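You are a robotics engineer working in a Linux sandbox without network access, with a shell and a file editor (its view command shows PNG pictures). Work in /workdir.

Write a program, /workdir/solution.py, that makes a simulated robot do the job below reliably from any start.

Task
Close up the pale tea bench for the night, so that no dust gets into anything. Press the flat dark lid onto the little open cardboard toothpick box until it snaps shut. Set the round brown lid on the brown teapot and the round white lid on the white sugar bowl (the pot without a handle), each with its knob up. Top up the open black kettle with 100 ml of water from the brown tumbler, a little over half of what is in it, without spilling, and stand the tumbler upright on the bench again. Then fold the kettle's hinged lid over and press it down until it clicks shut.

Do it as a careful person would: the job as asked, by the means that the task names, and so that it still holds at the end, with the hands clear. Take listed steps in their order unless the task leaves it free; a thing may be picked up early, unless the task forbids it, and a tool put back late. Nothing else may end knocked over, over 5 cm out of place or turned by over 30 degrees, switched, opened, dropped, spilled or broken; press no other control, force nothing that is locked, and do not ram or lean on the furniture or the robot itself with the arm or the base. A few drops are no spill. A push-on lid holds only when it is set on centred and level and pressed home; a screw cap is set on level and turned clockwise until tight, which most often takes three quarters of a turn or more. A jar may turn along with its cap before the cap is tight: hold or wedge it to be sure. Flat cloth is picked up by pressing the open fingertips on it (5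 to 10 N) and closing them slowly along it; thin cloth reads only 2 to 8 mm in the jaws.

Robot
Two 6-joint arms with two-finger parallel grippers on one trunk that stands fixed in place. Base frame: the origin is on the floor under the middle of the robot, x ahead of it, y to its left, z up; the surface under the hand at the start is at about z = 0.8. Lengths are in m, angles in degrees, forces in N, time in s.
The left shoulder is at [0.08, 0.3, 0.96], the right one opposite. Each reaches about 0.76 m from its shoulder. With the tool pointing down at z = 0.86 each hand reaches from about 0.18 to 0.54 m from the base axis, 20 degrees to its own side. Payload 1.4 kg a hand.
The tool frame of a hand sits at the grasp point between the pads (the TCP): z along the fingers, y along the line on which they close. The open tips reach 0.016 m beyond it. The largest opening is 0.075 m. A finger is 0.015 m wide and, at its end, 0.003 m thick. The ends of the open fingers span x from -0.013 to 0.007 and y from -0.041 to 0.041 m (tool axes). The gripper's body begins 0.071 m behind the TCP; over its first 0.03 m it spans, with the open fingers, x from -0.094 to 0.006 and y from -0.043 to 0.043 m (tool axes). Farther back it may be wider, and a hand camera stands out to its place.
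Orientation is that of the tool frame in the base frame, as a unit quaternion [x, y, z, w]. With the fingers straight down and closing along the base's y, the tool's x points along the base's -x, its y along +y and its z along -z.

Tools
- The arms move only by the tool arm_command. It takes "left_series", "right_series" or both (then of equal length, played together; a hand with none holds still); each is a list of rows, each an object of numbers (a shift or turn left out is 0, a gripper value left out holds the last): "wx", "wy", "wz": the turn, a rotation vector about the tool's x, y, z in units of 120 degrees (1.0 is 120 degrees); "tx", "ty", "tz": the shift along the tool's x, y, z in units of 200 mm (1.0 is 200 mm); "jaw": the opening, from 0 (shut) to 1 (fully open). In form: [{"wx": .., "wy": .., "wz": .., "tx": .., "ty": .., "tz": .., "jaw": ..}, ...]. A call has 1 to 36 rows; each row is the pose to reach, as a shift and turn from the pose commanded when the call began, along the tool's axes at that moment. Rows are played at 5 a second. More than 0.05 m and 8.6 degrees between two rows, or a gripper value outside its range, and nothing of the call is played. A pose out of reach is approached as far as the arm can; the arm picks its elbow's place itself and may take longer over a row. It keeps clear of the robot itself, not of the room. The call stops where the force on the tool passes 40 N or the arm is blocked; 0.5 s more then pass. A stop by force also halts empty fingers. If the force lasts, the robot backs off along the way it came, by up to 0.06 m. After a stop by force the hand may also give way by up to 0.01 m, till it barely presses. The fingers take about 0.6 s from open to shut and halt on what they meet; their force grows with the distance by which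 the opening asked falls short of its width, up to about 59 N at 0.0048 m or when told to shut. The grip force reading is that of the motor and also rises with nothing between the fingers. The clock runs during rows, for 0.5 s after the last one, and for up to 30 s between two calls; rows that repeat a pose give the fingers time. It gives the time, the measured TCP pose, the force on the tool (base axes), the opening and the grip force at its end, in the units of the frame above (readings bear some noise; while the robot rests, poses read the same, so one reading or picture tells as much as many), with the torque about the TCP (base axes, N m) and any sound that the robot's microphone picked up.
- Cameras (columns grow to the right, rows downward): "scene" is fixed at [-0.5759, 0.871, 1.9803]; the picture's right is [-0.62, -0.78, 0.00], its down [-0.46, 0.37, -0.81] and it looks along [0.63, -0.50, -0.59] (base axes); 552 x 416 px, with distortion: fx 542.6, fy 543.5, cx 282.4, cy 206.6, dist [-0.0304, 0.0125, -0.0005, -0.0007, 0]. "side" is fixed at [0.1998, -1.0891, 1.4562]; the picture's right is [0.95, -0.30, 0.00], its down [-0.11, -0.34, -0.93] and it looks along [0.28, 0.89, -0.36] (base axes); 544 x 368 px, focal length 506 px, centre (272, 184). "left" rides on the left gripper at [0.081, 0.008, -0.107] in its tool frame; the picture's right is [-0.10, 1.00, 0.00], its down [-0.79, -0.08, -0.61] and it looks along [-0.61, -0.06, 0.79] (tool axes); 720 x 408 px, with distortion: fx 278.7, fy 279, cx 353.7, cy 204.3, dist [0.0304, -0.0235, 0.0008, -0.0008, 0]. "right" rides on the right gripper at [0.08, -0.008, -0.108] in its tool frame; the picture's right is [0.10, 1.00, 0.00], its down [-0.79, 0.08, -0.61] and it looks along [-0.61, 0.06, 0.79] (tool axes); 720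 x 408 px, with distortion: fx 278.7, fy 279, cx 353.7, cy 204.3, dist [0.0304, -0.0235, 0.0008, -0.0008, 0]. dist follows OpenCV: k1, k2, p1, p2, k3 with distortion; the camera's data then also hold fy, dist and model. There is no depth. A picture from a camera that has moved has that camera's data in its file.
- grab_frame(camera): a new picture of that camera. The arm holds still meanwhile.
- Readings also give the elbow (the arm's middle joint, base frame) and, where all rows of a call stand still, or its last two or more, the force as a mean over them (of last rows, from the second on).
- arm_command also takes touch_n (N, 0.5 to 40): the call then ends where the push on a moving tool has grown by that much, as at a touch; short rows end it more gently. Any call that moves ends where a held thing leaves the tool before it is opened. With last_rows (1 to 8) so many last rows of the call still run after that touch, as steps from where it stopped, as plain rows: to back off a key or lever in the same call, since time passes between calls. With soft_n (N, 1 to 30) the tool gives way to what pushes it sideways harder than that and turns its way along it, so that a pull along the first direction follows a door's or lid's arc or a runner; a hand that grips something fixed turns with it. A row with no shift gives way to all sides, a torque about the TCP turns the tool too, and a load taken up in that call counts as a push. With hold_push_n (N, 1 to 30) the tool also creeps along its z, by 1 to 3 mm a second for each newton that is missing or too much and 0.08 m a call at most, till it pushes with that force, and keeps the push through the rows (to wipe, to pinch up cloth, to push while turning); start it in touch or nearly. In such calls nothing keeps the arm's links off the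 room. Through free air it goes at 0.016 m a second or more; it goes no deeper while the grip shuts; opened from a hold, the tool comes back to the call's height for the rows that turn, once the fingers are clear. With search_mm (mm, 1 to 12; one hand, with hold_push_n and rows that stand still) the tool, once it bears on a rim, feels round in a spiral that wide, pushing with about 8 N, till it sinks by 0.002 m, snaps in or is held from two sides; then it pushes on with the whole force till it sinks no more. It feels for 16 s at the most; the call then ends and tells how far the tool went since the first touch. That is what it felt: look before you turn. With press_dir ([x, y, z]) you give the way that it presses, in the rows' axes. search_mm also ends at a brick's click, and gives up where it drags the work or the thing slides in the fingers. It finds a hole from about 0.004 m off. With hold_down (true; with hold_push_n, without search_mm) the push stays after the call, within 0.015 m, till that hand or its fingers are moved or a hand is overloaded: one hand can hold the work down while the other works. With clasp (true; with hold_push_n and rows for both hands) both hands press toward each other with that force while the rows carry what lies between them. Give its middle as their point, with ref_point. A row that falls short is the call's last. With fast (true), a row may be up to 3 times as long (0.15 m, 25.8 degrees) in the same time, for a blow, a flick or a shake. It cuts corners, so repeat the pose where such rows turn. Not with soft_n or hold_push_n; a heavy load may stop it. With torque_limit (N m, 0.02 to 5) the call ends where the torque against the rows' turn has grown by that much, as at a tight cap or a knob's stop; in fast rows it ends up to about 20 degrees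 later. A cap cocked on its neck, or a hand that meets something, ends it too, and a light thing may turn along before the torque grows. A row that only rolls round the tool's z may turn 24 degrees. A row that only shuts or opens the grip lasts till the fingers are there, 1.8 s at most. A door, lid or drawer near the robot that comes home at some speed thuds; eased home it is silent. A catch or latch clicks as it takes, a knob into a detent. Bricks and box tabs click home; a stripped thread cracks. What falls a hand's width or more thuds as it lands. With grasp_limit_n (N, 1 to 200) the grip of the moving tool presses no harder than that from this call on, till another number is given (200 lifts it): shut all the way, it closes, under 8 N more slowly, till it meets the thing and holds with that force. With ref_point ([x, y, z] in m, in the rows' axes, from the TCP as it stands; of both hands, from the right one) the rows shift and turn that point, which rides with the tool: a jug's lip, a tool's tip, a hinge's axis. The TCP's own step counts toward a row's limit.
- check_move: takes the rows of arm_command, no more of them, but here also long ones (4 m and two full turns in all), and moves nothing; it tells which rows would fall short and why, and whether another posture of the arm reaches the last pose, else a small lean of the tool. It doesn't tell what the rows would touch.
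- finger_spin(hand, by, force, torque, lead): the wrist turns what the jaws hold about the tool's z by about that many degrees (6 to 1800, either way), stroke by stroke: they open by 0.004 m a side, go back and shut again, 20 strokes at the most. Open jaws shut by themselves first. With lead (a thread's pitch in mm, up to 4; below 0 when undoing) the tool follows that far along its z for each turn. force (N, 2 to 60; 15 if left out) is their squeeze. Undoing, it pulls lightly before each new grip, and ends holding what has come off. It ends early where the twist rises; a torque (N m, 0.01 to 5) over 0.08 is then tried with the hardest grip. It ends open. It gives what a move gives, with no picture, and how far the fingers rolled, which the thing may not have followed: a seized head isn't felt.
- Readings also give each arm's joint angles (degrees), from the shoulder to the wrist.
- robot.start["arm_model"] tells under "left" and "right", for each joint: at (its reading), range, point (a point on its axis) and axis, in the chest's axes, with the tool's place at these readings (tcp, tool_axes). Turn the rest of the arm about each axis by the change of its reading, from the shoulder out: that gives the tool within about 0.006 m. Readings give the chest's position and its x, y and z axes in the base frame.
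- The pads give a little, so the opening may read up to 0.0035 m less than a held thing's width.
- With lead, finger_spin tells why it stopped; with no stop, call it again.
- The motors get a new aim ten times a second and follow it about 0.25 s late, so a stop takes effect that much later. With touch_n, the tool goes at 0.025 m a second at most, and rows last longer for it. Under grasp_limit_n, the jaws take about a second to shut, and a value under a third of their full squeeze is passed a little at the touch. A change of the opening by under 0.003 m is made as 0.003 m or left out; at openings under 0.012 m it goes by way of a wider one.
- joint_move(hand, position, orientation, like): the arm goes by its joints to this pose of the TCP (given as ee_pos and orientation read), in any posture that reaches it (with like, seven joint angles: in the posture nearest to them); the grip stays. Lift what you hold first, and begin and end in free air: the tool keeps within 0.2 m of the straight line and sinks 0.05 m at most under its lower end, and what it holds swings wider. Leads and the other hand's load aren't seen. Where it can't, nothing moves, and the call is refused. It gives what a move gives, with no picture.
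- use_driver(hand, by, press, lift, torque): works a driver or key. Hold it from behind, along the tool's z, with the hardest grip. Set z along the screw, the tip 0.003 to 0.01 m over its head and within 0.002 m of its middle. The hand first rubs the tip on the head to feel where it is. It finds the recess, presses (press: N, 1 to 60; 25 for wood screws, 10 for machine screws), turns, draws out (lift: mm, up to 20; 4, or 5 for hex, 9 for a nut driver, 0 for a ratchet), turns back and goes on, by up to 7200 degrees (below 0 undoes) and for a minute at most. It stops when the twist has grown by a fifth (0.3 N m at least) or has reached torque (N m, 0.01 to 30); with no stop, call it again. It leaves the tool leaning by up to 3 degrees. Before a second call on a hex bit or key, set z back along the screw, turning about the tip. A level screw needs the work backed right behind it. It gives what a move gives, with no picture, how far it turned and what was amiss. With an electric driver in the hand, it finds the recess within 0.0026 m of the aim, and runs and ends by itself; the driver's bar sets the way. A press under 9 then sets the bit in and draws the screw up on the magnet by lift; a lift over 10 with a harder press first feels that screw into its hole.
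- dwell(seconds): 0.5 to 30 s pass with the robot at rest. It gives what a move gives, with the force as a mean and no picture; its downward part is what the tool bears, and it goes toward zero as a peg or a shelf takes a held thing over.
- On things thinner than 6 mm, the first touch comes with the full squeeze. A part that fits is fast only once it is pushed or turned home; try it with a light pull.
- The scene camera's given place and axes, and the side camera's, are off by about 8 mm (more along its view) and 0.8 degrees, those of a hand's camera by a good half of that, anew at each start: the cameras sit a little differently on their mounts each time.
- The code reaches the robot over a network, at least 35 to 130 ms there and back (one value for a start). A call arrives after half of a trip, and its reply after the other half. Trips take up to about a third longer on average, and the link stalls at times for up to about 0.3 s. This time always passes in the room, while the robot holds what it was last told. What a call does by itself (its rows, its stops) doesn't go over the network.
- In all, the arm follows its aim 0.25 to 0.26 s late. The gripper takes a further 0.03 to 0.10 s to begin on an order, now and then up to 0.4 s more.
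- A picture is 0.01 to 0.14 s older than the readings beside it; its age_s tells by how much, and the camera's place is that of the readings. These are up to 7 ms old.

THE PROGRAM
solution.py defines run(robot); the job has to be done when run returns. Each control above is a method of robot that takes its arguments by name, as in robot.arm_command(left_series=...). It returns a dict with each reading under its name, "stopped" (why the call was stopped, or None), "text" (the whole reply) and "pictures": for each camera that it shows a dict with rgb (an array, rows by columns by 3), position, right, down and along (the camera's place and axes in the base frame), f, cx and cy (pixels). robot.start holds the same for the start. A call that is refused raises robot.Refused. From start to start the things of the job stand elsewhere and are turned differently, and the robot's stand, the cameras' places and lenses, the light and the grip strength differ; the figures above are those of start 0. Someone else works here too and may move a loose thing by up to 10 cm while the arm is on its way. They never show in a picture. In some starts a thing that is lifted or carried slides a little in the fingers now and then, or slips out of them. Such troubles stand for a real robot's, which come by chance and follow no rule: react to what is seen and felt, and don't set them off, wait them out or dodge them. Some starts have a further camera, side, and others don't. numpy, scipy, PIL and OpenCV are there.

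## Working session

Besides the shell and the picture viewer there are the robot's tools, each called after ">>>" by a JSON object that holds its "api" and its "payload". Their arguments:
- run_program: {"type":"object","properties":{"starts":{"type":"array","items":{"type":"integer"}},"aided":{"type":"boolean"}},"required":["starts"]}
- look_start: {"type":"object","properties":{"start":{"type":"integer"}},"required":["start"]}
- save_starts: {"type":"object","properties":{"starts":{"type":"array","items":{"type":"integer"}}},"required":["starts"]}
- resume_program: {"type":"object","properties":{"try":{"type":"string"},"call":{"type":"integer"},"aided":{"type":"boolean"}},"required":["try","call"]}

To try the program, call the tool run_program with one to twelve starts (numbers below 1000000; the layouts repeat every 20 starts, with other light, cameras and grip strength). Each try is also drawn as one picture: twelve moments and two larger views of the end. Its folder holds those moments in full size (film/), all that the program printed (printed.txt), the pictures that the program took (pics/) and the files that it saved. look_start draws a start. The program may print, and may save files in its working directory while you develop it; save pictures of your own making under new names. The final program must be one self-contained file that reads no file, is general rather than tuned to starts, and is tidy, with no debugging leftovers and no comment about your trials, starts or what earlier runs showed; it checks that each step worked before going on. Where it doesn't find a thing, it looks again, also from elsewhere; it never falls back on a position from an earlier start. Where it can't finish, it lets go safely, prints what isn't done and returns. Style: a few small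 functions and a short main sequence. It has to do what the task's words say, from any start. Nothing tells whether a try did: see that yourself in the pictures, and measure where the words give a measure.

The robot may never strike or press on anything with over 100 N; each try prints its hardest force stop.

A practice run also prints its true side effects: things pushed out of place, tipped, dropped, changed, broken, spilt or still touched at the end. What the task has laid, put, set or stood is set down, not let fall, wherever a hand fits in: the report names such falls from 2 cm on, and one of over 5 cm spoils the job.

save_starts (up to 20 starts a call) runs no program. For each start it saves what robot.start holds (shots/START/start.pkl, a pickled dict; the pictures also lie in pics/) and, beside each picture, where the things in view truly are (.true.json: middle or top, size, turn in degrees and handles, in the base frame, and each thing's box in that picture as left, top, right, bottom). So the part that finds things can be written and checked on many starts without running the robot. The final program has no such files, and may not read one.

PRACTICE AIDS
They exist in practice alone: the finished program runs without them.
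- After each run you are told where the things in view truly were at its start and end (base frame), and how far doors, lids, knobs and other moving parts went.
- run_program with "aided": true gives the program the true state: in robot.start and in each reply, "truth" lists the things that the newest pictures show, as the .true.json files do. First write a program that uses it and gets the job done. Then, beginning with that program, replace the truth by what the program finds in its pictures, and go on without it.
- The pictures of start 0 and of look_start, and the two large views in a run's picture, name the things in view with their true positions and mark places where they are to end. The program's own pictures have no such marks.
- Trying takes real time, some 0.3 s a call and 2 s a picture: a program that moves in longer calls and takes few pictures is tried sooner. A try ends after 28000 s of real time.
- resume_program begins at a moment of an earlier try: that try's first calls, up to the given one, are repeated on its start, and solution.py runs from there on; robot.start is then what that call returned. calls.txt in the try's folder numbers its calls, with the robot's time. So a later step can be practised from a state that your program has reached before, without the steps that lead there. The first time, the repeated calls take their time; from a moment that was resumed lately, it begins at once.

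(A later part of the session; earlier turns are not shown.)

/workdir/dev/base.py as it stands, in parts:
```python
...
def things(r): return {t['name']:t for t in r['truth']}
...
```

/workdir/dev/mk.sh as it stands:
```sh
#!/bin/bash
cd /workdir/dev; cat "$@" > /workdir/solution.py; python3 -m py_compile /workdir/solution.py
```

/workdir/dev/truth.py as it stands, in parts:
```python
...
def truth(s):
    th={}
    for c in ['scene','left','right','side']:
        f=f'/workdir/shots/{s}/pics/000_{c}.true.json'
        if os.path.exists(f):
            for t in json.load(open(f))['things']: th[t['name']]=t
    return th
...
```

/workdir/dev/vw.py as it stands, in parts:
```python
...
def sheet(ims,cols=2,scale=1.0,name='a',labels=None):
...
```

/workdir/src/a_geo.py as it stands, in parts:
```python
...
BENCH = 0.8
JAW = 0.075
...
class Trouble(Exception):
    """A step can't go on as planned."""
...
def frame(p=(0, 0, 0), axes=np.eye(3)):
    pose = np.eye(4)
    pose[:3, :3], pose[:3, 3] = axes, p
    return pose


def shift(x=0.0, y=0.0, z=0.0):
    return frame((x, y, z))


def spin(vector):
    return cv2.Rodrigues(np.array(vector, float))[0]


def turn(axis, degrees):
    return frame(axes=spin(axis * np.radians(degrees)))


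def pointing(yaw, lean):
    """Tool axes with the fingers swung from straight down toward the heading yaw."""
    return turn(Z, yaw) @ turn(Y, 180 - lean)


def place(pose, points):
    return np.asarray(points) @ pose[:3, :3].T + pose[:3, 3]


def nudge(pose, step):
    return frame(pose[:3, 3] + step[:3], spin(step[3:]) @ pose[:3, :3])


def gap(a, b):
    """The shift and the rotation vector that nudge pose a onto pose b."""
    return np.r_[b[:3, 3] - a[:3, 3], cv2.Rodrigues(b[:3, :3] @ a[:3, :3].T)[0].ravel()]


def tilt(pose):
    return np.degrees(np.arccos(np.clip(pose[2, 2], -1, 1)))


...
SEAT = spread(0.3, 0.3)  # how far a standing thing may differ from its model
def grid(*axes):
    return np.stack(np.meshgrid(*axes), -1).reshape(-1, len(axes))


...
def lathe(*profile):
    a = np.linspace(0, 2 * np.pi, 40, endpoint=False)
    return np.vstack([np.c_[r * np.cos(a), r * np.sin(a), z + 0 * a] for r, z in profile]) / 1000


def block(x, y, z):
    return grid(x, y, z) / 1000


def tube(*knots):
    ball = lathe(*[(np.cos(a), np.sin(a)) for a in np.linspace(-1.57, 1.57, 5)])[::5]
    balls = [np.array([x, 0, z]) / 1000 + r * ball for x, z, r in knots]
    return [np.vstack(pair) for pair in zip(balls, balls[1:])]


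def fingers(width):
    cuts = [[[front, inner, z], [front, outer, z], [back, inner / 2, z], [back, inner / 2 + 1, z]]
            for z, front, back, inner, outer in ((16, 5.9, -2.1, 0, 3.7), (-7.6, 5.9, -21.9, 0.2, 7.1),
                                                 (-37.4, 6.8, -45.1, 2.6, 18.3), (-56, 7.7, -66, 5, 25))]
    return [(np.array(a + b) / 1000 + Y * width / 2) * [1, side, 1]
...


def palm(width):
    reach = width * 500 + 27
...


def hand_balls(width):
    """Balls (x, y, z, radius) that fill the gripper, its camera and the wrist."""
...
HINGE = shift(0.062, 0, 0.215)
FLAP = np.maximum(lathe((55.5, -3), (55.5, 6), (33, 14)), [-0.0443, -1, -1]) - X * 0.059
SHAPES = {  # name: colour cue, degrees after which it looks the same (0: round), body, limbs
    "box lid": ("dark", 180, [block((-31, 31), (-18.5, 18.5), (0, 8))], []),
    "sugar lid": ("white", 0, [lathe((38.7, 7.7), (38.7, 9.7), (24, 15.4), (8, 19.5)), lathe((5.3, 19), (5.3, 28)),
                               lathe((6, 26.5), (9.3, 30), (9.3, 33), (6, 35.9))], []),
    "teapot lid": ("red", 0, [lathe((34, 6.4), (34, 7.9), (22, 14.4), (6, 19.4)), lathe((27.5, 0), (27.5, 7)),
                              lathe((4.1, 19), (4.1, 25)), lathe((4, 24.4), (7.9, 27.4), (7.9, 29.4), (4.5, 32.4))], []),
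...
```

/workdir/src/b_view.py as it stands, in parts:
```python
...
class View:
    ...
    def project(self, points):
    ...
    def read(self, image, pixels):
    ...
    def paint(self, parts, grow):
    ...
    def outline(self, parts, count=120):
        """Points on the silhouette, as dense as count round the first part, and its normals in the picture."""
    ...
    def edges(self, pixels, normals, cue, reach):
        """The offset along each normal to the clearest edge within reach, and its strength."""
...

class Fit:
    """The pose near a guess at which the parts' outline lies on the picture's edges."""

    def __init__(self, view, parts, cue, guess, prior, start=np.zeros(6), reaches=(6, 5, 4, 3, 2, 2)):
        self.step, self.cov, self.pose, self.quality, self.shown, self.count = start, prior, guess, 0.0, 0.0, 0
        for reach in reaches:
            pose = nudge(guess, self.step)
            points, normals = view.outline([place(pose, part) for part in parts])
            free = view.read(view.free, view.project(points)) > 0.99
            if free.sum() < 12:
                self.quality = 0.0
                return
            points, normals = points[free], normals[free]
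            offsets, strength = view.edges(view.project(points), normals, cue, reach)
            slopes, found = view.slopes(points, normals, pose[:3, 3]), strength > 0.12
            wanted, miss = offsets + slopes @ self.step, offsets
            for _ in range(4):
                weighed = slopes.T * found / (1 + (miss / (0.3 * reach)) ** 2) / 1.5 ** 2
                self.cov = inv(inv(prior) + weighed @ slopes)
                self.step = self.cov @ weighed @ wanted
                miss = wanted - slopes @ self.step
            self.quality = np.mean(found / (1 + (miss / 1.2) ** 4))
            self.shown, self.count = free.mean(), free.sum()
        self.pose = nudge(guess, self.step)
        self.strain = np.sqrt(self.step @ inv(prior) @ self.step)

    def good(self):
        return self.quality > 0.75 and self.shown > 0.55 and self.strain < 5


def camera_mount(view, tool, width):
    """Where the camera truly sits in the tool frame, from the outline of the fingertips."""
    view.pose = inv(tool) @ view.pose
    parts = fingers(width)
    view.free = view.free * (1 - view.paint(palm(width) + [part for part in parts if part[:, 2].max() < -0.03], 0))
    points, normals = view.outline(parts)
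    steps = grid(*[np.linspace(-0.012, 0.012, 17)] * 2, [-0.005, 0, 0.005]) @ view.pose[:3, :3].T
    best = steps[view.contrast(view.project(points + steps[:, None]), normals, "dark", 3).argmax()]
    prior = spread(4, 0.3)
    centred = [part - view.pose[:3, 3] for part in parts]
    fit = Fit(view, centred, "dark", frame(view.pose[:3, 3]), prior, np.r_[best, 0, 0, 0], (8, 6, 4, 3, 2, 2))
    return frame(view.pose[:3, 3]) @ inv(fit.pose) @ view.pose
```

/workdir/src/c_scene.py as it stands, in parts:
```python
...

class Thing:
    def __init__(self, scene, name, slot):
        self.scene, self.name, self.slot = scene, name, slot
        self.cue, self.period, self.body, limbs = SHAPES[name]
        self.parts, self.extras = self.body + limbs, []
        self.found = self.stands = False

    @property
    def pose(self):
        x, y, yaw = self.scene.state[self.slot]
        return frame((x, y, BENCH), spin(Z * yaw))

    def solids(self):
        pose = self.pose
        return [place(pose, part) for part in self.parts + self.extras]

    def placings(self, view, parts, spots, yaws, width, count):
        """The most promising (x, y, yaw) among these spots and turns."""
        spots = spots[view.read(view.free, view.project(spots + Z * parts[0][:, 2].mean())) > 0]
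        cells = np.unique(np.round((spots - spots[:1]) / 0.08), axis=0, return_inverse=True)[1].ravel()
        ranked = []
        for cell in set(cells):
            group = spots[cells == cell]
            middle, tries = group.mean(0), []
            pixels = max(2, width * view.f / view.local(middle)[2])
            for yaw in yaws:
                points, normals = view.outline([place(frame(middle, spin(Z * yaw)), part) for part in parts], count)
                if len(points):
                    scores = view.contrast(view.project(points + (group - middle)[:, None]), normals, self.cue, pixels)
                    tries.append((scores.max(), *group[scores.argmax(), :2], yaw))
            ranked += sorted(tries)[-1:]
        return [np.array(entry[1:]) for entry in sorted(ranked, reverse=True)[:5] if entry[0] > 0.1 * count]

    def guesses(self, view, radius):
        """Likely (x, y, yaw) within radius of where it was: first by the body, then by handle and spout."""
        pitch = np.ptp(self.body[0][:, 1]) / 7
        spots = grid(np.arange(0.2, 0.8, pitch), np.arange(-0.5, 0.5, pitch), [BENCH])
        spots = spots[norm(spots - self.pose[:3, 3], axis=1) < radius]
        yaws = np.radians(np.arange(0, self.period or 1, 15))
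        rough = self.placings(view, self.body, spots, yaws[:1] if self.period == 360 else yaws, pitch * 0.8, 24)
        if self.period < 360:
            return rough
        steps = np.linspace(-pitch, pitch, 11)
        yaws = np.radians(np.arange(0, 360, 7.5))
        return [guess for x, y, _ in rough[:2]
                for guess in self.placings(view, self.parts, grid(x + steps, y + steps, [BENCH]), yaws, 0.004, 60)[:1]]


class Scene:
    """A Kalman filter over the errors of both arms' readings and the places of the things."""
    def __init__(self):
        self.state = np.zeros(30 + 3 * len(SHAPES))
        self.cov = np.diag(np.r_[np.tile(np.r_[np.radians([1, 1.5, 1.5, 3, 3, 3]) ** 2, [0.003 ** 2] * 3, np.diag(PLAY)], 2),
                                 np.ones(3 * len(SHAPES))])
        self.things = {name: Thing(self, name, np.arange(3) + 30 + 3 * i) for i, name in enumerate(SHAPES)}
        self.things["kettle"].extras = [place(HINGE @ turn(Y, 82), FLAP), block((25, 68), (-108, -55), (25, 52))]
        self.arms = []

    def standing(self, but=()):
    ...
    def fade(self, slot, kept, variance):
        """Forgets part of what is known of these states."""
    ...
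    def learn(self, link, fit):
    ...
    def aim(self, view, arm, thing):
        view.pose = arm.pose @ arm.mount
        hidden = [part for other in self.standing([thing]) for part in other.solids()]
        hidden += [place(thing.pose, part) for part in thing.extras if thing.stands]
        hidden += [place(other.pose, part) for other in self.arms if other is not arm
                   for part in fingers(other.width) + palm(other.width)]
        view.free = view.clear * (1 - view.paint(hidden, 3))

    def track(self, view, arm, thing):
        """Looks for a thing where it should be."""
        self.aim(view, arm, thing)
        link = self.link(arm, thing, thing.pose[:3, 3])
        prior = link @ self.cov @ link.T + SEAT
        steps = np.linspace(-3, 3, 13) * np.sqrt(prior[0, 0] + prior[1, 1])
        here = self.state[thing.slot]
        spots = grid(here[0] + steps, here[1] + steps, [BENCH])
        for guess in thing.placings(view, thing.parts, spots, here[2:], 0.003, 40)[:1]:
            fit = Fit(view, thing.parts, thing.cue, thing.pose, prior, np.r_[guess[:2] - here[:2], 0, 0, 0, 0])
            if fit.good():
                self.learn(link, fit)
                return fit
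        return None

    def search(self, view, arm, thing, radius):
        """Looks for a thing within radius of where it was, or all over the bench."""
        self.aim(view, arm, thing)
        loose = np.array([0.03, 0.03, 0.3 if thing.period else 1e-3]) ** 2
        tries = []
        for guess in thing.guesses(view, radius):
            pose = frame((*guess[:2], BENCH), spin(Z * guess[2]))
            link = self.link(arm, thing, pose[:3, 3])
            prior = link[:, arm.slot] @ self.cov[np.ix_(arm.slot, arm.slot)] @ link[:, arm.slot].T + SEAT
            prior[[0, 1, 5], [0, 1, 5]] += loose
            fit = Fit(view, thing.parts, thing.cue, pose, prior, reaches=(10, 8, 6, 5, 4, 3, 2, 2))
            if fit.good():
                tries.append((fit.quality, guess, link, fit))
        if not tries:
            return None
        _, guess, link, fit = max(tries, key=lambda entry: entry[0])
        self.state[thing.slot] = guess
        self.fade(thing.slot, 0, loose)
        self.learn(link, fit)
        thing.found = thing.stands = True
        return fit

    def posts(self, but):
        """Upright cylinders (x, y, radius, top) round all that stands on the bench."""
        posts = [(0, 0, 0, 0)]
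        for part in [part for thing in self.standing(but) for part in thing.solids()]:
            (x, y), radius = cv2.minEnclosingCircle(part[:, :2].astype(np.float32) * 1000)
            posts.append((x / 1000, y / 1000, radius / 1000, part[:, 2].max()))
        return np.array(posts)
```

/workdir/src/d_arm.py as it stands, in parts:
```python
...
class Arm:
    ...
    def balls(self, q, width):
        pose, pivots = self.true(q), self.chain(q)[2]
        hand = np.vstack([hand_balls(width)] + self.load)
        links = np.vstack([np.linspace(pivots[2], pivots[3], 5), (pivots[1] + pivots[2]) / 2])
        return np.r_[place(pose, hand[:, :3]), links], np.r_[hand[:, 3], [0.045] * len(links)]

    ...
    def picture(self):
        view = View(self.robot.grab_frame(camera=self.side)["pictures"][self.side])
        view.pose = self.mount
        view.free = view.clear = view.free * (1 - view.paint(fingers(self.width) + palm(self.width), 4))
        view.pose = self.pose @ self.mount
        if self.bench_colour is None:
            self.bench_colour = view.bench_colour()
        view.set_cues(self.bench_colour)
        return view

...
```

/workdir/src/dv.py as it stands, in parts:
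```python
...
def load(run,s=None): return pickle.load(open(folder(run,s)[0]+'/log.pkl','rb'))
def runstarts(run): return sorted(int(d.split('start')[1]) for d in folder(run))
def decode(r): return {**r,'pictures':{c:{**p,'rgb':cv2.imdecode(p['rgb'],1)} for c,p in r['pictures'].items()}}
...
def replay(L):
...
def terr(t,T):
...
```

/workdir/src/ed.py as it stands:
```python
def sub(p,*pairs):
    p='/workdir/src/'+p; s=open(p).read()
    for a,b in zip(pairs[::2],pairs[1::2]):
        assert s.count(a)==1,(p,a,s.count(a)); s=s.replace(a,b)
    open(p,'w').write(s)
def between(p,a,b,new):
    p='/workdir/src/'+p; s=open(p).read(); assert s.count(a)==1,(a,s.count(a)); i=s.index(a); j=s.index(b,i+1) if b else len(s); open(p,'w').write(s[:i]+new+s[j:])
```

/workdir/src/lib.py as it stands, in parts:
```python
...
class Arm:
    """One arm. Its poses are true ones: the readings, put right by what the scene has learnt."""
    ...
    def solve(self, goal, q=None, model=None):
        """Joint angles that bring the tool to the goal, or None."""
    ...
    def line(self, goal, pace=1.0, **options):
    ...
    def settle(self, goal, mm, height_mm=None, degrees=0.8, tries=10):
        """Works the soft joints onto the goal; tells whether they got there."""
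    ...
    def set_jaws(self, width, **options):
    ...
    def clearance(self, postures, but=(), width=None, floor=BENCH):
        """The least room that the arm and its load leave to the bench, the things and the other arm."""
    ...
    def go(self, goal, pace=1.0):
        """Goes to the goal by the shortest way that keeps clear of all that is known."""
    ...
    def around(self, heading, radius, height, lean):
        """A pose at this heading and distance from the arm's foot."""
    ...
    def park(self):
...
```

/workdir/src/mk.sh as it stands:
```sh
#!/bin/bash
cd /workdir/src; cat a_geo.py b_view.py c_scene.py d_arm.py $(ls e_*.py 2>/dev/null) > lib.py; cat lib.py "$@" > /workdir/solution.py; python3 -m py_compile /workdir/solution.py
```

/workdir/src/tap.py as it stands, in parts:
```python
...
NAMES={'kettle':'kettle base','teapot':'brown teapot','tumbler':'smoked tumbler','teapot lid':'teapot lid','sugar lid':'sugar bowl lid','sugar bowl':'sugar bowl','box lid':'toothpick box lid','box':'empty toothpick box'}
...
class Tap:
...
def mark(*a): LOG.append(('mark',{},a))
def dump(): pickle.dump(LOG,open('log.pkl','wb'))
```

```bash
cd /workdir/src; python3 - <<'EOF'
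from ed import *
between('a_geo.py','SHAPES = {',None,'''SHAPES = {  # name: colour cue, roughness of the model in mm, degrees after which it looks the same (0: round), parts
    "sugar lid": ("white", 0.3, 0, [lathe((38.7, 7.7), (38.7, 9.7), (24, 15.4), (8, 19.5)), lathe((5.3, 19), (5.3, 28)),
                                    lathe((6, 26.5), (9.3, 30), (9.3, 33), (6, 35.9))]),
    "teapot lid": ("red", 0.8, 0, [lathe((34, 6.4), (34, 7.9), (22, 14.4), (6, 19.4)), lathe((27.5, 0), (27.5, 7)),
                                   lathe((4.1, 19), (4.1, 25)), lathe((4, 24.4), (7.9, 27.4), (7.9, 29.4), (4.5, 32.4))]),
    "box lid": ("dark", 0.3, 180, [block((-31, 31), (-18.5, 18.5), (0, 8))]),
    "box": ("dark", 0.3, 180, [block((-30, 30), (-17.5, 17.5), (0, 20))]),
    "sugar bowl": ("white", 1.6, 0, [lathe((28.4, 0), (35.8, 11), (42.3, 24), (43.8, 34), (42.8, 42), (40, 51), (37.8, 58)),
                                     lathe((39.1, 60.5), (39.1, 64.4), (37.6, 65.9))]),
    "teapot": ("red", 2.0, 0, [lathe((34.3, 0), (42, 13), (51.4, 30), (55.5, 46), (53.6, 62), (48.9, 78), (37.5, 90)),
                               lathe((34.5, 90), (34.5, 93.5))]),
    "tumbler": ("smoke", 1.6, 0, [lathe((26.3, 0), (28.1, 3), (33.5, 128.5), (33, 130))]),
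    "kettle": ("dark", 2.0, 360, [lathe((78.5, 22), (69.5, 115), (58.5, 211.5)), lathe((87.8, 0), (89.6, 15.3), (87.5, 23.5))]
               + tube((60, 195, 11.3), (105, 195.5, 11.3), (121, 176, 11.3), (127, 85, 11.3), (112, 59, 11.3), (71, 56, 11.3))
               + tube((-50, 178, 17), (-75, 208, 5.3)) + [place(HINGE @ turn(Y, 82), FLAP)]),
}
KEEP_OFF = {"teapot": [lathe((102, 0), (102, 88))], "kettle": [block((25, 68), (-108, -55), (25, 52))]}
''')
between('b_view.py','class Fit','def camera_mount','''class Fit:
    """The pose near a guess at which the parts' outline lies on the picture's edges."""

    def __init__(self, view, parts, cue, rough, guess, prior, start=np.zeros(6), reaches=(6, 5, 4, 3, 3, 3)):
        self.step, self.cov, self.pose = start, prior, guess
        self.quality = self.shown = self.strain = 0.0
        for reach in reaches:
            pose = nudge(guess, self.step)
            points, normals = view.outline([place(pose, part) for part in parts])
            free = view.read(view.free, view.project(points)) > 0.99
            if free.sum() < 12:
                self.quality = self.shown = 0.0
                return
            points, normals = points[free], normals[free]
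            offsets, strength = view.edges(view.project(points), normals, cue, reach)
            slopes, found = view.slopes(points, normals, pose[:3, 3]), strength > 0.1
            slack = np.hypot(0.7, rough / 1000 * norm(slopes[:, :3], axis=1))
            wanted, miss = offsets + slopes @ self.step, offsets
            for _ in range(4):
                weighed = slopes.T * found / (1 + (miss / (0.3 * reach)) ** 2) / (2 * slack) ** 2
                self.cov = inv(inv(prior) + weighed @ slopes)
                self.step = self.cov @ weighed @ wanted
                miss = wanted - slopes @ self.step
            self.quality, self.shown = np.mean(found / (1 + (miss / slack) ** 4)), free.mean()
        self.pose = nudge(guess, self.step)
        self.strain = np.sqrt(self.step @ inv(prior) @ self.step)

    def good(self, quality, shown):
        return self.quality > quality and self.shown > shown and self.strain < 4


''')
sub('b_view.py','Fit(view, centred, "dark", frame','Fit(view, centred, "dark", 0.2, frame')
between('c_scene.py','class Thing','    @property','''class Thing:
    def __init__(self, scene, name, slot):
        self.scene, self.name, self.slot = scene, name, slot
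        self.cue, self.rough, self.period, self.parts = SHAPES[name]
        self.stands = self.sure = False
        self.wanted = 0.86 if self.rough < 1 else 0.7

''')
between('c_scene.py','    def solids','    def placings','''    def solids(self):
        pose = self.pose
        return [place(pose, part) for part in self.parts]

    def fit(self, view, guess, prior, **options):
        return Fit(view, self.parts, self.cue, self.rough, guess, prior, **options)

''')
sub('c_scene.py','self.body[0][:, 1]','self.parts[0][:, 1]','''        yaws = np.radians(np.arange(0, self.period or 1, 15))
        rough = self.placings(view, self.body, spots, yaws[:1] if self.period == 360 else yaws, pitch * 0.8, 24)
        if self.period < 360:
            return rough
''','''        if self.period < 360:
            return self.placings(view, self.parts, spots, np.radians(np.arange(0, self.period or 1, 15)), pitch * 0.8, 24)
        rough = self.placings(view, self.parts[:2], spots, [0], pitch * 0.8, 24)
''','''        self.things["kettle"].extras = [place(HINGE @ turn(Y, 82), FLAP), block((25, 68), (-108, -55), (25, 52))]
''','',
'''for other in self.standing([thing]) for part in other.solids()]
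        hidden += [place(thing.pose, part) for part in thing.extras if thing.stands]
''','''for other in self.standing([thing]) if other.sure for part in other.solids()]
''')
between('c_scene.py','    def track','    def posts','''    def track(self, view, arm, thing):
        """Looks for a thing where it should be; doubts that place if it shows clearly and is empty."""
        self.aim(view, arm, thing)
        link = self.link(arm, thing, thing.pose[:3, 3])
        prior = link @ self.cov @ link.T + SEAT
        steps = np.linspace(-2.5, 2.5, 13) * np.sqrt(prior[0, 0] + prior[1, 1])
        here = self.state[thing.slot]
        guesses = thing.placings(view, thing.parts, grid(here[0] + steps, here[1] + steps, [BENCH]), here[2:], 0.003, 40)
        fit = thing.fit(view, thing.pose, prior, start=np.r_[(guesses + [here])[0][:2] - here[:2], 0, 0, 0, 0])
        if fit.good(thing.wanted - 0.1, 0.4):
            self.learn(link, fit)
            thing.sure = True
            return True
        thing.sure &= not (fit.shown > 0.7 and (fit.quality < thing.wanted - 0.25 or fit.strain > 4))
        return False

    def search(self, view, arm, thing, radius):
        """Looks for a thing within radius of where it was."""
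        self.aim(view, arm, thing)
        loose = np.array([0.03, 0.03, 0.3 if thing.period else 1e-3]) ** 2
        tries = []
        for guess in thing.guesses(view, radius):
            pose = frame((*guess[:2], BENCH), spin(Z * guess[2]))
            link = self.link(arm, thing, pose[:3, 3])
            prior = link[:, arm.slot] @ self.cov[np.ix_(arm.slot, arm.slot)] @ link[:, arm.slot].T + SEAT
            prior[[0, 1, 5], [0, 1, 5]] += loose
            fit = thing.fit(view, pose, prior, reaches=(10, 8, 6, 5, 4, 3, 3, 3))
            if fit.good(thing.wanted, 0.7):
                tries.append((fit.quality, guess, link, fit))
        if tries:
            _, self.state[thing.slot], link, fit = max(tries, key=lambda entry: entry[0])
            self.fade(thing.slot, 0, loose)
            self.learn(link, fit)
            thing.sure = thing.stands = True
        return bool(tries)

    def look(self, arm, target=None):
        """Takes a picture, and learns from all that it shows. Tells whether the target was seen."""
        view = arm.picture()
        if target:
            self.cov[target.slot, target.slot] += np.array([0.002, 0.002, 0.03 * bool(target.period)]) ** 2
        seen = [thing for thing in self.standing() if self.track(view, arm, thing)]
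        seen += [thing for thing in self.things.values()
                 if thing.loose and (not thing.sure or thing is target and thing not in seen) and self.search(view, arm, thing, 2)]
        return target in seen

''')
sub('c_scene.py','''        for part in [part for thing in self.standing(but) for part in thing.solids()]:
''','''        for part in [place(thing.pose, part) for thing in self.standing(but) for part in thing.parts + KEEP_OFF.get(thing.name, [])]:
''','''        self.stands = self.sure = False
''','''        self.stands = self.sure = False
        self.loose = True
''')
sub('d_arm.py','''view.paint(fingers(self.width) + palm(self.width), 4))
''','''view.paint(fingers(self.width) + palm(self.width), 4))
        view.unladen = view.free
        view.free = view.clear = view.free * (1 - view.paint(self.load, 5))
''','''        hand = np.vstack([hand_balls(width)] + self.load)
''','''        hand = np.vstack([hand_balls(width)] + [np.c_[part, np.zeros(len(part))][::len(part) // 40 + 1] for part in self.load])
''')
EOF
./mk.sh tap.py x1.py; cat > t1.py <<'EOF'
from dv import *
import truth
for s in map(int,sys.argv[1:]) if sys.argv[1:] else runstarts(6):
    t0=time.time(); T0=truth.truth(s); o=[]
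    for k,(sc,arm,T) in enumerate(replay(load(6,s))):
        sc.look(arm)
        o.append(''.join('-' if not t.stands else '?' if not t.sure else 'X' if norm(terr(t,T0)[:2])>35 or abs(terr(t,T0)[2])>10 else '.' for t in sc.things.values()))
    print(s,*o,round(time.time()-t0),'s',*[f'{terr(t,T0).round().astype(int)}' if t.stands else t.name+' MISSING' for t in sc.things.values()])
EOF
python3 t1.py
```

```text
0 ....-.-- ....-..- ........ ........ ........ ........ ........ ........ 3 s [ 2 -1  0] [ 0 -2  0] [ 3 -1  0] [ 3 -2 -1] [ 0 -4  0] [-1 -3  0] [ 4 -2  0] [ 2 -3  0]
2 ....-..- ....-..- ........ ........ ........ ........ ........ ........ 3 s [-3 -4  0] [-5 -4  0] [ 0 -3 -1] [-1 -3 -1] [-3 -6  0] [-6 -5  0] [ 2 -4  0] [-1 -6  0]
3 ..-.--.- ....--.- .....-.. .....-.. ........ ........ ........ ........ 4 s [-1 -1  0] [-2 -1  0] [-1  0  0] [-1 -1  0] [-1  0  0] [-2 -1  0] [-1  1  0] [-1  0  1]
4 .-..-.-- .-..-.-. .-....-. ......-. ......-. ......-. ........ ........ 3 s [-1 -3  0] [-3 -3  0] [ 0 -1  0] [ 0 -2  0] [-1 -3  0] [-3 -4  0] [2 0 0] [-1 -3  1]
5 ....-..- .......- ........ ........ ........ ........ ........ ........ 3 s [-1 -4  0] [-3 -4  0] [ 2 -2 -1] [ 1 -3  0] [ 1 -5  0] [-3 -5  0] [ 5 -2  0] [ 2 -4  0]
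6 ...--.-- ....-..- ........ ........ ........ ........ ........ ........ 4 s [-2  0  0] [-3 -1  0] [-2  0  0] [-2  0  0] [-3  0  0] [-4  0  0] [-3  0  0] [-3  0  0]
7 .......- .......- ........ ........ ........ ........ ........ ........ 4 s [0 0 0] [0 0 0] [-1  1  0] [0 0 0] [0 1 0] [-1  0  0] [-1  1  0] [-2  1  1]
8 ....---- ....--.- ....--.. ....--.. ....-... ....-... ........ ........ 4 s [ 0 -1  0] [1 0 0] [-2  0  1] [-1  0  1] [0 2 0] [3 1 0] [-3  2  0] [-2  2  1]
9 .-..--.- .-...-.- .....-.. .....-.. ........ ........ ........ ........ 4 s [ 0 -2  0] [ 0 -2  0] [0 0 0] [ 0 -1  0] [ 1 -1  0] [ 0 -2  0] [0 1 0] [0 0 1]
10 ..---..- .......- ........ ........ ........ ........ ........ ........ 4 s [-2 -2  0] [-3 -2  0] [-1 -1  0] [-1 -2 -1] [-2 -2  0] [-4 -3  0] [ 0 -1  0] [-2 -2  1]
```

```bash
cd /workdir/src; cat > e_job.py <<'EOF'


# ---------------------------------------------------------------- finding, picking and setting down

def rise(pose, height):
    return shift(z=height) @ pose


def survey(scene, wanted, thorough=False):
    """Looks over the bench with both hands until the wanted things are found."""
    for heading, radius, height, lean in VIEWPOINTS:
        if not thorough and all(thing.sure for thing in wanted):
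            return
        thorough &= (heading, radius, height, lean) != VIEWPOINTS[2]
        for arm in scene.arms:
            arm.go(arm.around(-heading * np.sign(arm.pivots[0, 1]), radius, BENCH + height, lean))
            scene.look(arm)
            if heading > 30:
                arm.park()
    missing = [thing.name for thing in wanted if not thing.sure]
    if missing:
        raise Trouble("can't find the " + " or the ".join(missing))


VIEWPOINTS = [(40, 0.24, 0.24, 20), (25, 0.27, 0.32, 25), (5, 0.22, 0.22, 15), (55, 0.27, 0.2, 10), (-10, 0.25, 0.25, 15),
              (20, 0.3, 0.22, 0), (45, 0.3, 0.3, 25), (10, 0.32, 0.3, 30)]


def strain(arm, pose, ways, but, width):
    """How awkward it is for the arm to reach a pose along these offsets; infinite if it can't."""
    postures = [arm.solve(arm.around(arm.heading(pose[:3, 3]), 0.35, BENCH + 0.1, 20), arm.zero)]
    for goal in [pose] + ways:
        postures.append(arm.solve(goal, postures[-1]))
        if postures[-1] is None:
            return np.inf
    margin = np.degrees(np.minimum(postures[1:] - arm.limits[:, 0], arm.limits[:, 1] - postures[1:]).min(0))
    room = arm.clearance(postures[1:], but, width, BENCH - 0.03)
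    if room < 0.002:
        return np.inf
    return (np.maximum(0, 1 - margin / [20, 20, 35, 10, 30, 15]) ** 2).sum() * 6 + max(0, 1 - room / 0.025) * 4


def best_plan(plans):
    cost, plan = min(plans, key=lambda entry: entry[0], default=(np.inf, None))
    if cost == np.inf:
        raise Trouble("no grip is within reach and clear of the other things")
    return plan


def approach(arm, thing, tool, backs):
    """Brings the tool to its place in the thing's frame, looking again on the way."""
    for back in backs:
        before = thing.pose
        goal = before @ tool @ shift(z=-back)
        (arm.go if back == backs[0] else arm.line)(goal)
        arm.settle(goal, 3, tries=3)
        if not arm.scene.look(arm, thing) or norm(gap(before, thing.pose)[:3]) > 0.015:
            arm.line(before @ tool @ shift(z=-backs[0]))
            raise Trouble(f"the {thing.name} isn't where it was")


def in_hand(arm, thing, expected, prior):
    """The pose of a held thing in the tool frame, or None if it isn't there."""
    view = arm.picture()
    view.pose, view.free = arm.mount, view.unladen
    fits = [thing.fit(view, expected, prior, start=np.r_[x, 0, z, 0, 0, 0], reaches=(10, 8, 6, 4, 3, 3))
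            for x, z in ((0, 0), (0.004, 0), (-0.004, 0), (0, 0.004), (0, -0.004))]
    fit = max(fits, key=lambda fit: fit.quality)
    return fit.pose if fit.good(0.6, 0.3) else None


def box_grip(yaw, lean):
    return shift(z=0.002 + 0.004 * np.sin(np.radians(lean))) @ pointing(yaw, lean) @ shift(-0.001, 0, -0.016)


def plan_box(scene, lid, box):
    plans = []
    for arm in scene.arms:
        for yaw, lean in grid([0, 90, 180, 270], [0, 15, 30, 40]):
            grip, width = box_grip(yaw, lean), 0.062 if yaw % 180 else 0.037
            pose = lid.pose @ grip
            pick = strain(arm, pose, [pose @ shift(z=-0.06)], [lid], min(JAW, width + 0.02))
            for seat in (shift(z=0.014), shift(z=0.014) @ turn(Z, 180)) if pick < np.inf else ():
                pose = box.pose @ seat @ grip
                cost = pick + strain(arm, pose, [rise(pose, 0.07)], [lid, box], min(JAW, width + 0.012))
                plans.append((cost + (lean / 20) ** 2 + 20 * width, (arm, grip, width, seat)))
    return best_plan(plans)
EOF
cat >> tap.py <<'EOF'
def tpose(name):
    t=TRUTH.get(NAMES.get(name,name)); return '%s %s y%s t%s'%(name,t['centre'],t.get('yaw'),t.get('tilt')) if t else name+' ?'
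def mm(a,b): return gap(a,b)*np.r_[[1000]*3,[57.3]*3]
def tail(r): return ' | '.join(l for l in r['text'].split('\n') if not l.startswith(('left_','right_','chest','time_s')))[:400]
def st(a,r=None,tag=''): print(tag,'p',(a.pose[:3,3]*1000).round(1),'f',a.force,'w%.1f'%(a.width*1000),*( ['g%.0f'%r[a.side+'_grip_force'],r['stopped'] or '',tail(r)] if r else []))
def begin(robot):
    scene=Scene(); arms=[Arm(robot,scene,s) for s in('left','right')]
    for a in arms:
        a.line(shift(-0.02,0,0.04)@a.pose); a.line(a.around(0,0.2,BENCH+0.22,15))
    survey(scene,scene.things.values(),True)
    return scene
EOF
cat > x2.py <<'EOF'
def run(robot):
    robot=Tap(robot)
    try:
        scene=begin(robot); lid,box=scene.things['box lid'],scene.things['box']
        arm,grip,width,seat=plan_box(scene,lid,box); print(arm.side,width,'lean',180-tilt(grip))
        arm.set_jaws(min(JAW,width+0.02))
        approach(arm,lid,grip,(0.06,0.022))
        goal=lid.pose@grip; arm.line(goal,0.5); n=robot.n; print(arm.settle(goal,1.2),robot.n-n,mm(arm.pose,goal)); 
        print('seen',scene.look(arm,lid),mm(arm.pose,lid.pose@grip))
        r=arm.set_jaws(0,grasp_limit_n=20); st(arm,r,'grip'); r=arm.set_jaws(0); st(arm,r,'grip'); print(r['text'])
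        exp=inv(arm.pose)@lid.pose; lid.stands=lid.loose=False
        arm.line(rise(arm.pose,0.05)); prior=np.diag((np.array([3,1,3,1,4,1])/[1000,1000,1000,57,57,57])**2)
        held=in_hand(arm,lid,exp,prior); print('held',mm(exp,held),tpose('box lid'),(arm.pose@held)[:3,3]*1000,tilt(arm.pose@held))
        arm.load=[place(held,p) for p in lid.parts]
        for h in(0.07,0.04,0.014):
            goal=rise(box.pose@seat@inv(held),h); (arm.go if h==.07 else arm.line)(goal); n=robot.n; ok=arm.settle(goal,1 if h<.02 else 3); b=box.pose
            print(h,ok,robot.n-n,mm(arm.pose,goal),scene.look(arm,box),mm(b,box.pose)); print('   ',tpose('box lid'),tpose('box'),mm(box.pose@seat,arm.pose@held))
        for h in(0.009,0.006,0.003,0,-.003,-.006,-.006,-.006,-.006,-.006):
            goal=rise(box.pose@seat@inv(held),h); r=arm.line(goal,.5); arm.picture(); st(arm,r,h); print('   ',tpose('box lid'),tpose('box'),mm(box.pose@seat,arm.pose@held))
        mark('down',robot.n); print('n',robot.n)
        r=arm.set_jaws(width+.012); st(arm,r,'open'); arm.load=[]
        arm.line(rise(arm.pose,0.06)); arm.picture(); print('   ',tpose('box lid'),tpose('box'))
    finally: dump()
EOF
./mk.sh tap.py x2.py
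```

```text
(no output)
```

>>> {"api": "run_program", "payload": {"starts": [2], "aided": true}}

```text
start 2: the program ran to its end; ended at 68 s after 63 calls; force stops 0; side effects: none; picture: runs/007_start2/film.png
truly, at the start (base frame, m): empty toothpick box middle [0.408, 0.073, 0.81], turned 57.0 degrees; teapot lid middle [0.414, -0.223, 0.816], turned -40.0 degrees; brown teapot middle [0.562, -0.295, 0.847], turned 108.0 degrees; sugar bowl lid middle [0.408, -0.049, 0.818], turned 41.0 degrees; sugar bowl middle [0.702, -0.103, 0.832], turned 149.0 degrees; smoked tumbler middle [0.58, 0.28, 0.865], turned 90.0 degrees; kettle middle [0.64, 0.087, 0.914], turned -90.0 degrees; tea bench top [0.58, -0.15, 0.8], turned 90.0 degrees; kettle lid middle [0.641, 0.065, 1.072], turned to 82.0 degrees (shut 0.0, open 82.0); white guest towel middle [0.474, 0.34, 0.812], its own corners [[0.528, 0.278, 0.803], [0.531, 0.283, 0.809], [0.553, 0.297, 0.807], [0.529, 0.276, 0.819]], 29% lying open; toothpick box lid middle [0.43, 0.18, 0.804], turned 90.0 degrees; blue teacup middle [0.5, -0.55, 0.836], turned -140.0 degrees; kettle switch middle [0.543, 0.063, 0.838], turned to 0.0 degrees (shut 0.0, open 14.0); towel warmer switch middle [0.588, 0.54, 0.834], turned to -7.0 degrees (shut -7.0, open 7.0); kettle base middle [0.64, 0.118, 0.811], turned -90.0 degrees; tea tray middle [0.54, -0.64, 0.825], turned 90.0 degrees
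truly, at the end (base frame, m): empty toothpick box middle [0.402, 0.075, 0.81], turned 57.0 degrees; teapot lid middle [0.414, -0.223, 0.816], turned -40.0 degrees; brown teapot middle [0.562, -0.295, 0.847], turned 108.0 degrees; sugar bowl lid middle [0.408, -0.049, 0.818], turned 41.0 degrees; sugar bowl middle [0.702, -0.103, 0.832], turned 149.0 degrees; smoked tumbler middle [0.58, 0.28, 0.865], turned 90.0 degrees; kettle middle [0.64, 0.087, 0.914], turned -90.0 degrees; tea bench top [0.58, -0.15, 0.8], turned 90.0 degrees; kettle lid middle [0.641, 0.065, 1.072], turned to 82.0 degrees (shut 0.0, open 82.0); toothpick box lid middle [0.402, 0.075, 0.817], turned 57.0 degrees; kettle switch middle [0.543, 0.063, 0.838], turned to 0.0 degrees (shut 0.0, open 14.0); kettle base middle [0.64, 0.118, 0.811], turned -90.0 degrees; white guest towel middle [0.474, 0.34, 0.812], its own corners [[0.528, 0.278, 0.803], [0.531, 0.283, 0.809], [0.553, 0.297, 0.807], [0.529, 0.276, 0.819]], 29% lying open; blue teacup middle [0.5, -0.55, 0.836], turned -140.0 degrees; teapot cupboard left door middle [0.399, 0.079, 0.424], turned to 0.0 degrees (shut 0.0, open 95.0)
truly, parts that move: kettle lid turns from 0 (shut) to 82 (open) degrees: 82 at the start, 82 to 82 on the way, 82 at the end; kettle switch turns from 0 (shut) to 14 (open) degrees: 0 at the start, 0 to 0 on the way, 0 at the end; towel warmer switch turns from -7 (shut) to 7 (open) degrees: -7 at the start, -7 to -7 on the way, -7 at the end; teapot cupboard left door turns from 0 (shut) to 95 (open) degrees: 0 at the start, 0 to 0 on the way, 0 at the end
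 68.6 839.1] f [ 2.9 -1.4  1.6] w37.1 g18  left joints allow a turn about the tool's z of: [210.0, -30.0]
    box lid [0.409, 0.073, 0.827] y57.0 t1 box [0.408, 0.073, 0.81] y57.0 t0 [ 0.2 -0.8 10.3  0.1  0.1  0.1]
0.006 p [406.3  69.6 833.6] f [ 1.1 -0.2  1.5] w37.1 g18  left joints allow a turn about the tool's z of: [210.0, -30.0]
    box lid [0.407, 0.073, 0.821] y57.0 t1 box [0.408, 0.073, 0.81] y57.0 t0 [-1.1  0.3  4.8  0.2  0.1  0.1]
0.003 p [406.2  69.9 830.7] f [-2.   1.5  1.7] w37.1 g18  left joints allow a turn about the tool's z of: [210.0, -30.0]
    box lid [0.407, 0.073, 0.818] y57.0 t1 box [0.407, 0.073, 0.81] y57.0 t0 [-1.2  0.6  1.8  0.3  0.4  0. ]
0 p [407.4  68.5 830.1] f [0.9 0.4 2.3] w37.1 g18  left joints allow a turn about the tool's z of: [210.0, -30.0]
    box lid [0.408, 0.072, 0.818] y57.0 t1 box [0.408, 0.072, 0.81] y56.0 t0 [ 0.1 -0.9  1.3 -0.2 -0.  -0.1]
-0.003 p [407.7  68.5 829.4] f [ 1.8 -0.5  3.4] w37.1 g17  left joints allow a turn about the tool's z of: [210.0, -30.0]
    box lid [0.408, 0.072, 0.817] y57.0 t1 box [0.408, 0.072, 0.81] y56.0 t0 [ 0.4 -1.   0.6 -0.3 -0.1 -0.1]
-0.006 p [407.8  68.9 827.9] f [ 2.9 -0.7  5.5] w37.1 g17  left joints allow a turn about the tool's z of: [210.0, -30.0] | heard: snap
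    box lid [0.408, 0.072, 0.816] y57.0 t1 box [0.408, 0.072, 0.81] y56.0 t0 [ 0.5 -0.6 -1.  -0.6  0.   0.1]
-0.006 p [407.4  67.9 827.5] f [ 2.7 -0.1  7.5] w37.1 g18  left joints allow a turn about the tool's z of: [210.0, -30.0]
    box lid [0.408, 0.071, 0.816] y57.0 t1 box [0.408, 0.071, 0.81] y56.0 t0 [ 0.2 -1.6 -1.3 -0.5 -0.2 -0.1]
-0.006 p [407.6  67.8 827. ] f [ 1.2  0.8 10. ] w37.1 g18  left joints allow a turn about the tool's z of: [210.0, -30.0]
    box lid [0.408, 0.071, 0.816] y57.0 t1 box [0.409, 0.071, 0.809] y56.0 t0 [ 0.4 -1.7 -1.8 -0.5 -0.2 -0.1]
-0.006 p [407.8  67.5 826.9] f [ 3.8 -2.7 11.4] w37.1 g17  left joints allow a turn about the tool's z of: [210.0, -30.0]
    box lid [0.409, 0.071, 0.816] y57.0 t1 box [0.409, 0.071, 0.809] y56.0 t0 [ 0.6 -2.1 -1.9 -0.7 -0.3 -0.1]
-0.006 p [407.9  67.3 826.7] f [-1.7  1.6 11.2] w37.1 g18  left joints allow a turn about the tool's z of: [210.0, -30.0]
    box lid [0.409, 0.07, 0.816] y57.0 t1 box [0.409, 0.07, 0.809] y56.0 t0 [ 0.6 -2.3 -2.1 -0.6 -0.2  0.1]
n 60
open p [408.7  69.2 815.1] f [ 0.7 -0.3  7.6] w48.9 g0  left joints allow a turn about the tool's z of: [210.0, -30.0]
    box lid [0.402, 0.075, 0.817] y57.0 t0 box [0.402, 0.075, 0.81] y57.0 t0
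```

```bash
cd /workdir/src; head -c 2600 /workdir/runs/007_start2/printed.txt; python3 -c "
from dv import *
L=load(7); P=[decode(q)['pictures'][kw['camera']]['rgb'] for n,kw,q in L if n=='grab_frame'][6:]
print(len(P)); g=lambda i:(255*(i/255.)**.6).astype(np.uint8)
sheet([g(P[i][40:300,180:530]) for i in (0,2,3,4,5,6,12,-1)],4,1)
"
```

```text
left 0.037 lean 0.0
True 1 [-0.7  0.6 -0.3 -0.2  0.  -0.1]
seen True [-0.9  0.7 -0.4 -0.3  0.  -0.1]
grip p [429.1 176.6 815.7] f [-1.8  0.4  0.8] w37.1 g18  left joints allow a turn about the tool's z of: [220.0, -10.0]
grip p [429.1 176.5 815.7] f [-2.3  1.3  1. ] w37.1 g17  left joints allow a turn about the tool's z of: [220.0, -10.0]
time_s: 48.4
left_ee_pos: [0.4263, 0.175, 0.8171]
left_orientation: [-0.686, 0.727, -0.006, -0.013]
left_ft_force: [-2.3, 1.3, 1.0]
left_mean force: [-1.88, 0.94, 0.38]
left_moment: [0.01, 0.0, -0.02]
left_grip_width: 0.0371
left_grip_force: 17.4
left_joint angles: [11.7, 32.3, 0.0, 101.8, 46.2, 88.4, 98.4]
left_elbow: [0.218, 0.267, 1.183]
right_ee_pos: [0.2816, -0.2796, 1.0223]
right_orientation: [-0.034, 0.992, -0.008, 0.121]
right_ft_force: [1.1, 0.9, 1.4]
right_mean force: [1.78, 0.8, 1.6]
right_moment: [-0.02, 0.02, -0.01]
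right_grip_width: 0.075
right_grip_force: 0.1
right_joint angles: [6.3, -13.1, 0.0, 105.7, 73.6, 92.0, 2.2]
right_elbow: [0.02, -0.3038, 1.2171]
left joints allow a turn about the tool's z of: [220.0, -10.0]
chest position: [0.0001, -0.0001, 0.9599]
chest axes: [[1.0, 0.0, 0.0], [0.0, 1.0, 0.0], [0.0, 0.0, 1.0]]
held [ 0.1  1.  -0.9  0.3  0.4  0.2] box lid [0.426, 0.181, 0.845] y90.0 t0 [425.9 177.2 841.8] 0.9163410790079896
0.07 True 1 [-0.5 -1.1 -1.  -0.1 -0.1 -0.1] True [-0.2  0.   0.   0.   0.  -0.2]
    box lid [0.409, 0.074, 0.888] y57.0 t1 box [0.408, 0.073, 0.81] y57.0 t0 [ 0.9  1.1 71.4  0.1  0.   0.2]
0.04 True 1 [-0.4  0.3  1.1 -0.1 -0.1  0.3] False [0. 0. 0. 0. 0. 0.]
    box lid [0.408, 0.073, 0.855] y57.0 t1 box [0.408, 0.073, 0.81] y57.0 t0 [ 0.4 -0.3 38.9  0.1  0.1 -0.3]
0.014 True 0 [-0.2 -0.5 -0.3 -0.   0.1 -0.1] False [0. 0. 0. 0. 0. 0.]
    box lid [0.408, 0.073, 0.83] y57.0 t1 box [0.408, 0.073, 0.81] y57.0 t0 [ 0.2  0.5 14.3  0.  -0.1  0.1]
0.009 p [407.5  68.6 839.1] f [ 2.9 -1.4  1.6] w37.1 g18  left joints allow a turn about the tool's z of: [210.0, -30.0]
    box lid [0.409, 0.073, 0.827] y57.0 t1 box [0.408, 0.073, 0.81] y57.0 t0 [ 0.2 -0.8 10.3  0.1  0.1  0.1]
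0.006 p [406.3  69.6 833.6] f [ 1.1 -0.2  1.5] w37.1 g18  left joints allow a turn about the tool's z of: [210.0, -30.0]
    box lid [0.407, 0.073, 0.821] y57.0 t1 box [0.408, 0.073, 0.81] y57.0 t0 [-1.1  0.3  4.8  0.2  0.1  0.1]
0.003 p [406.2  69.9 830.7] f [-2.   1.5  1.7] w37.1 g18  left joints allow a turn about the tool's z of: [210.0, -30.0]
    box lid [0.407, 0.073, 0.818] y57.0 t1 box [0.407, 0.073, 0.81] y57.0 t0 [-1.2  0.6  1.8  0.3  0.4  0. ]
0 p [407.4  68.5 830.1] f [0.9 0.4 2.3] w37.1 g18  left j18
```

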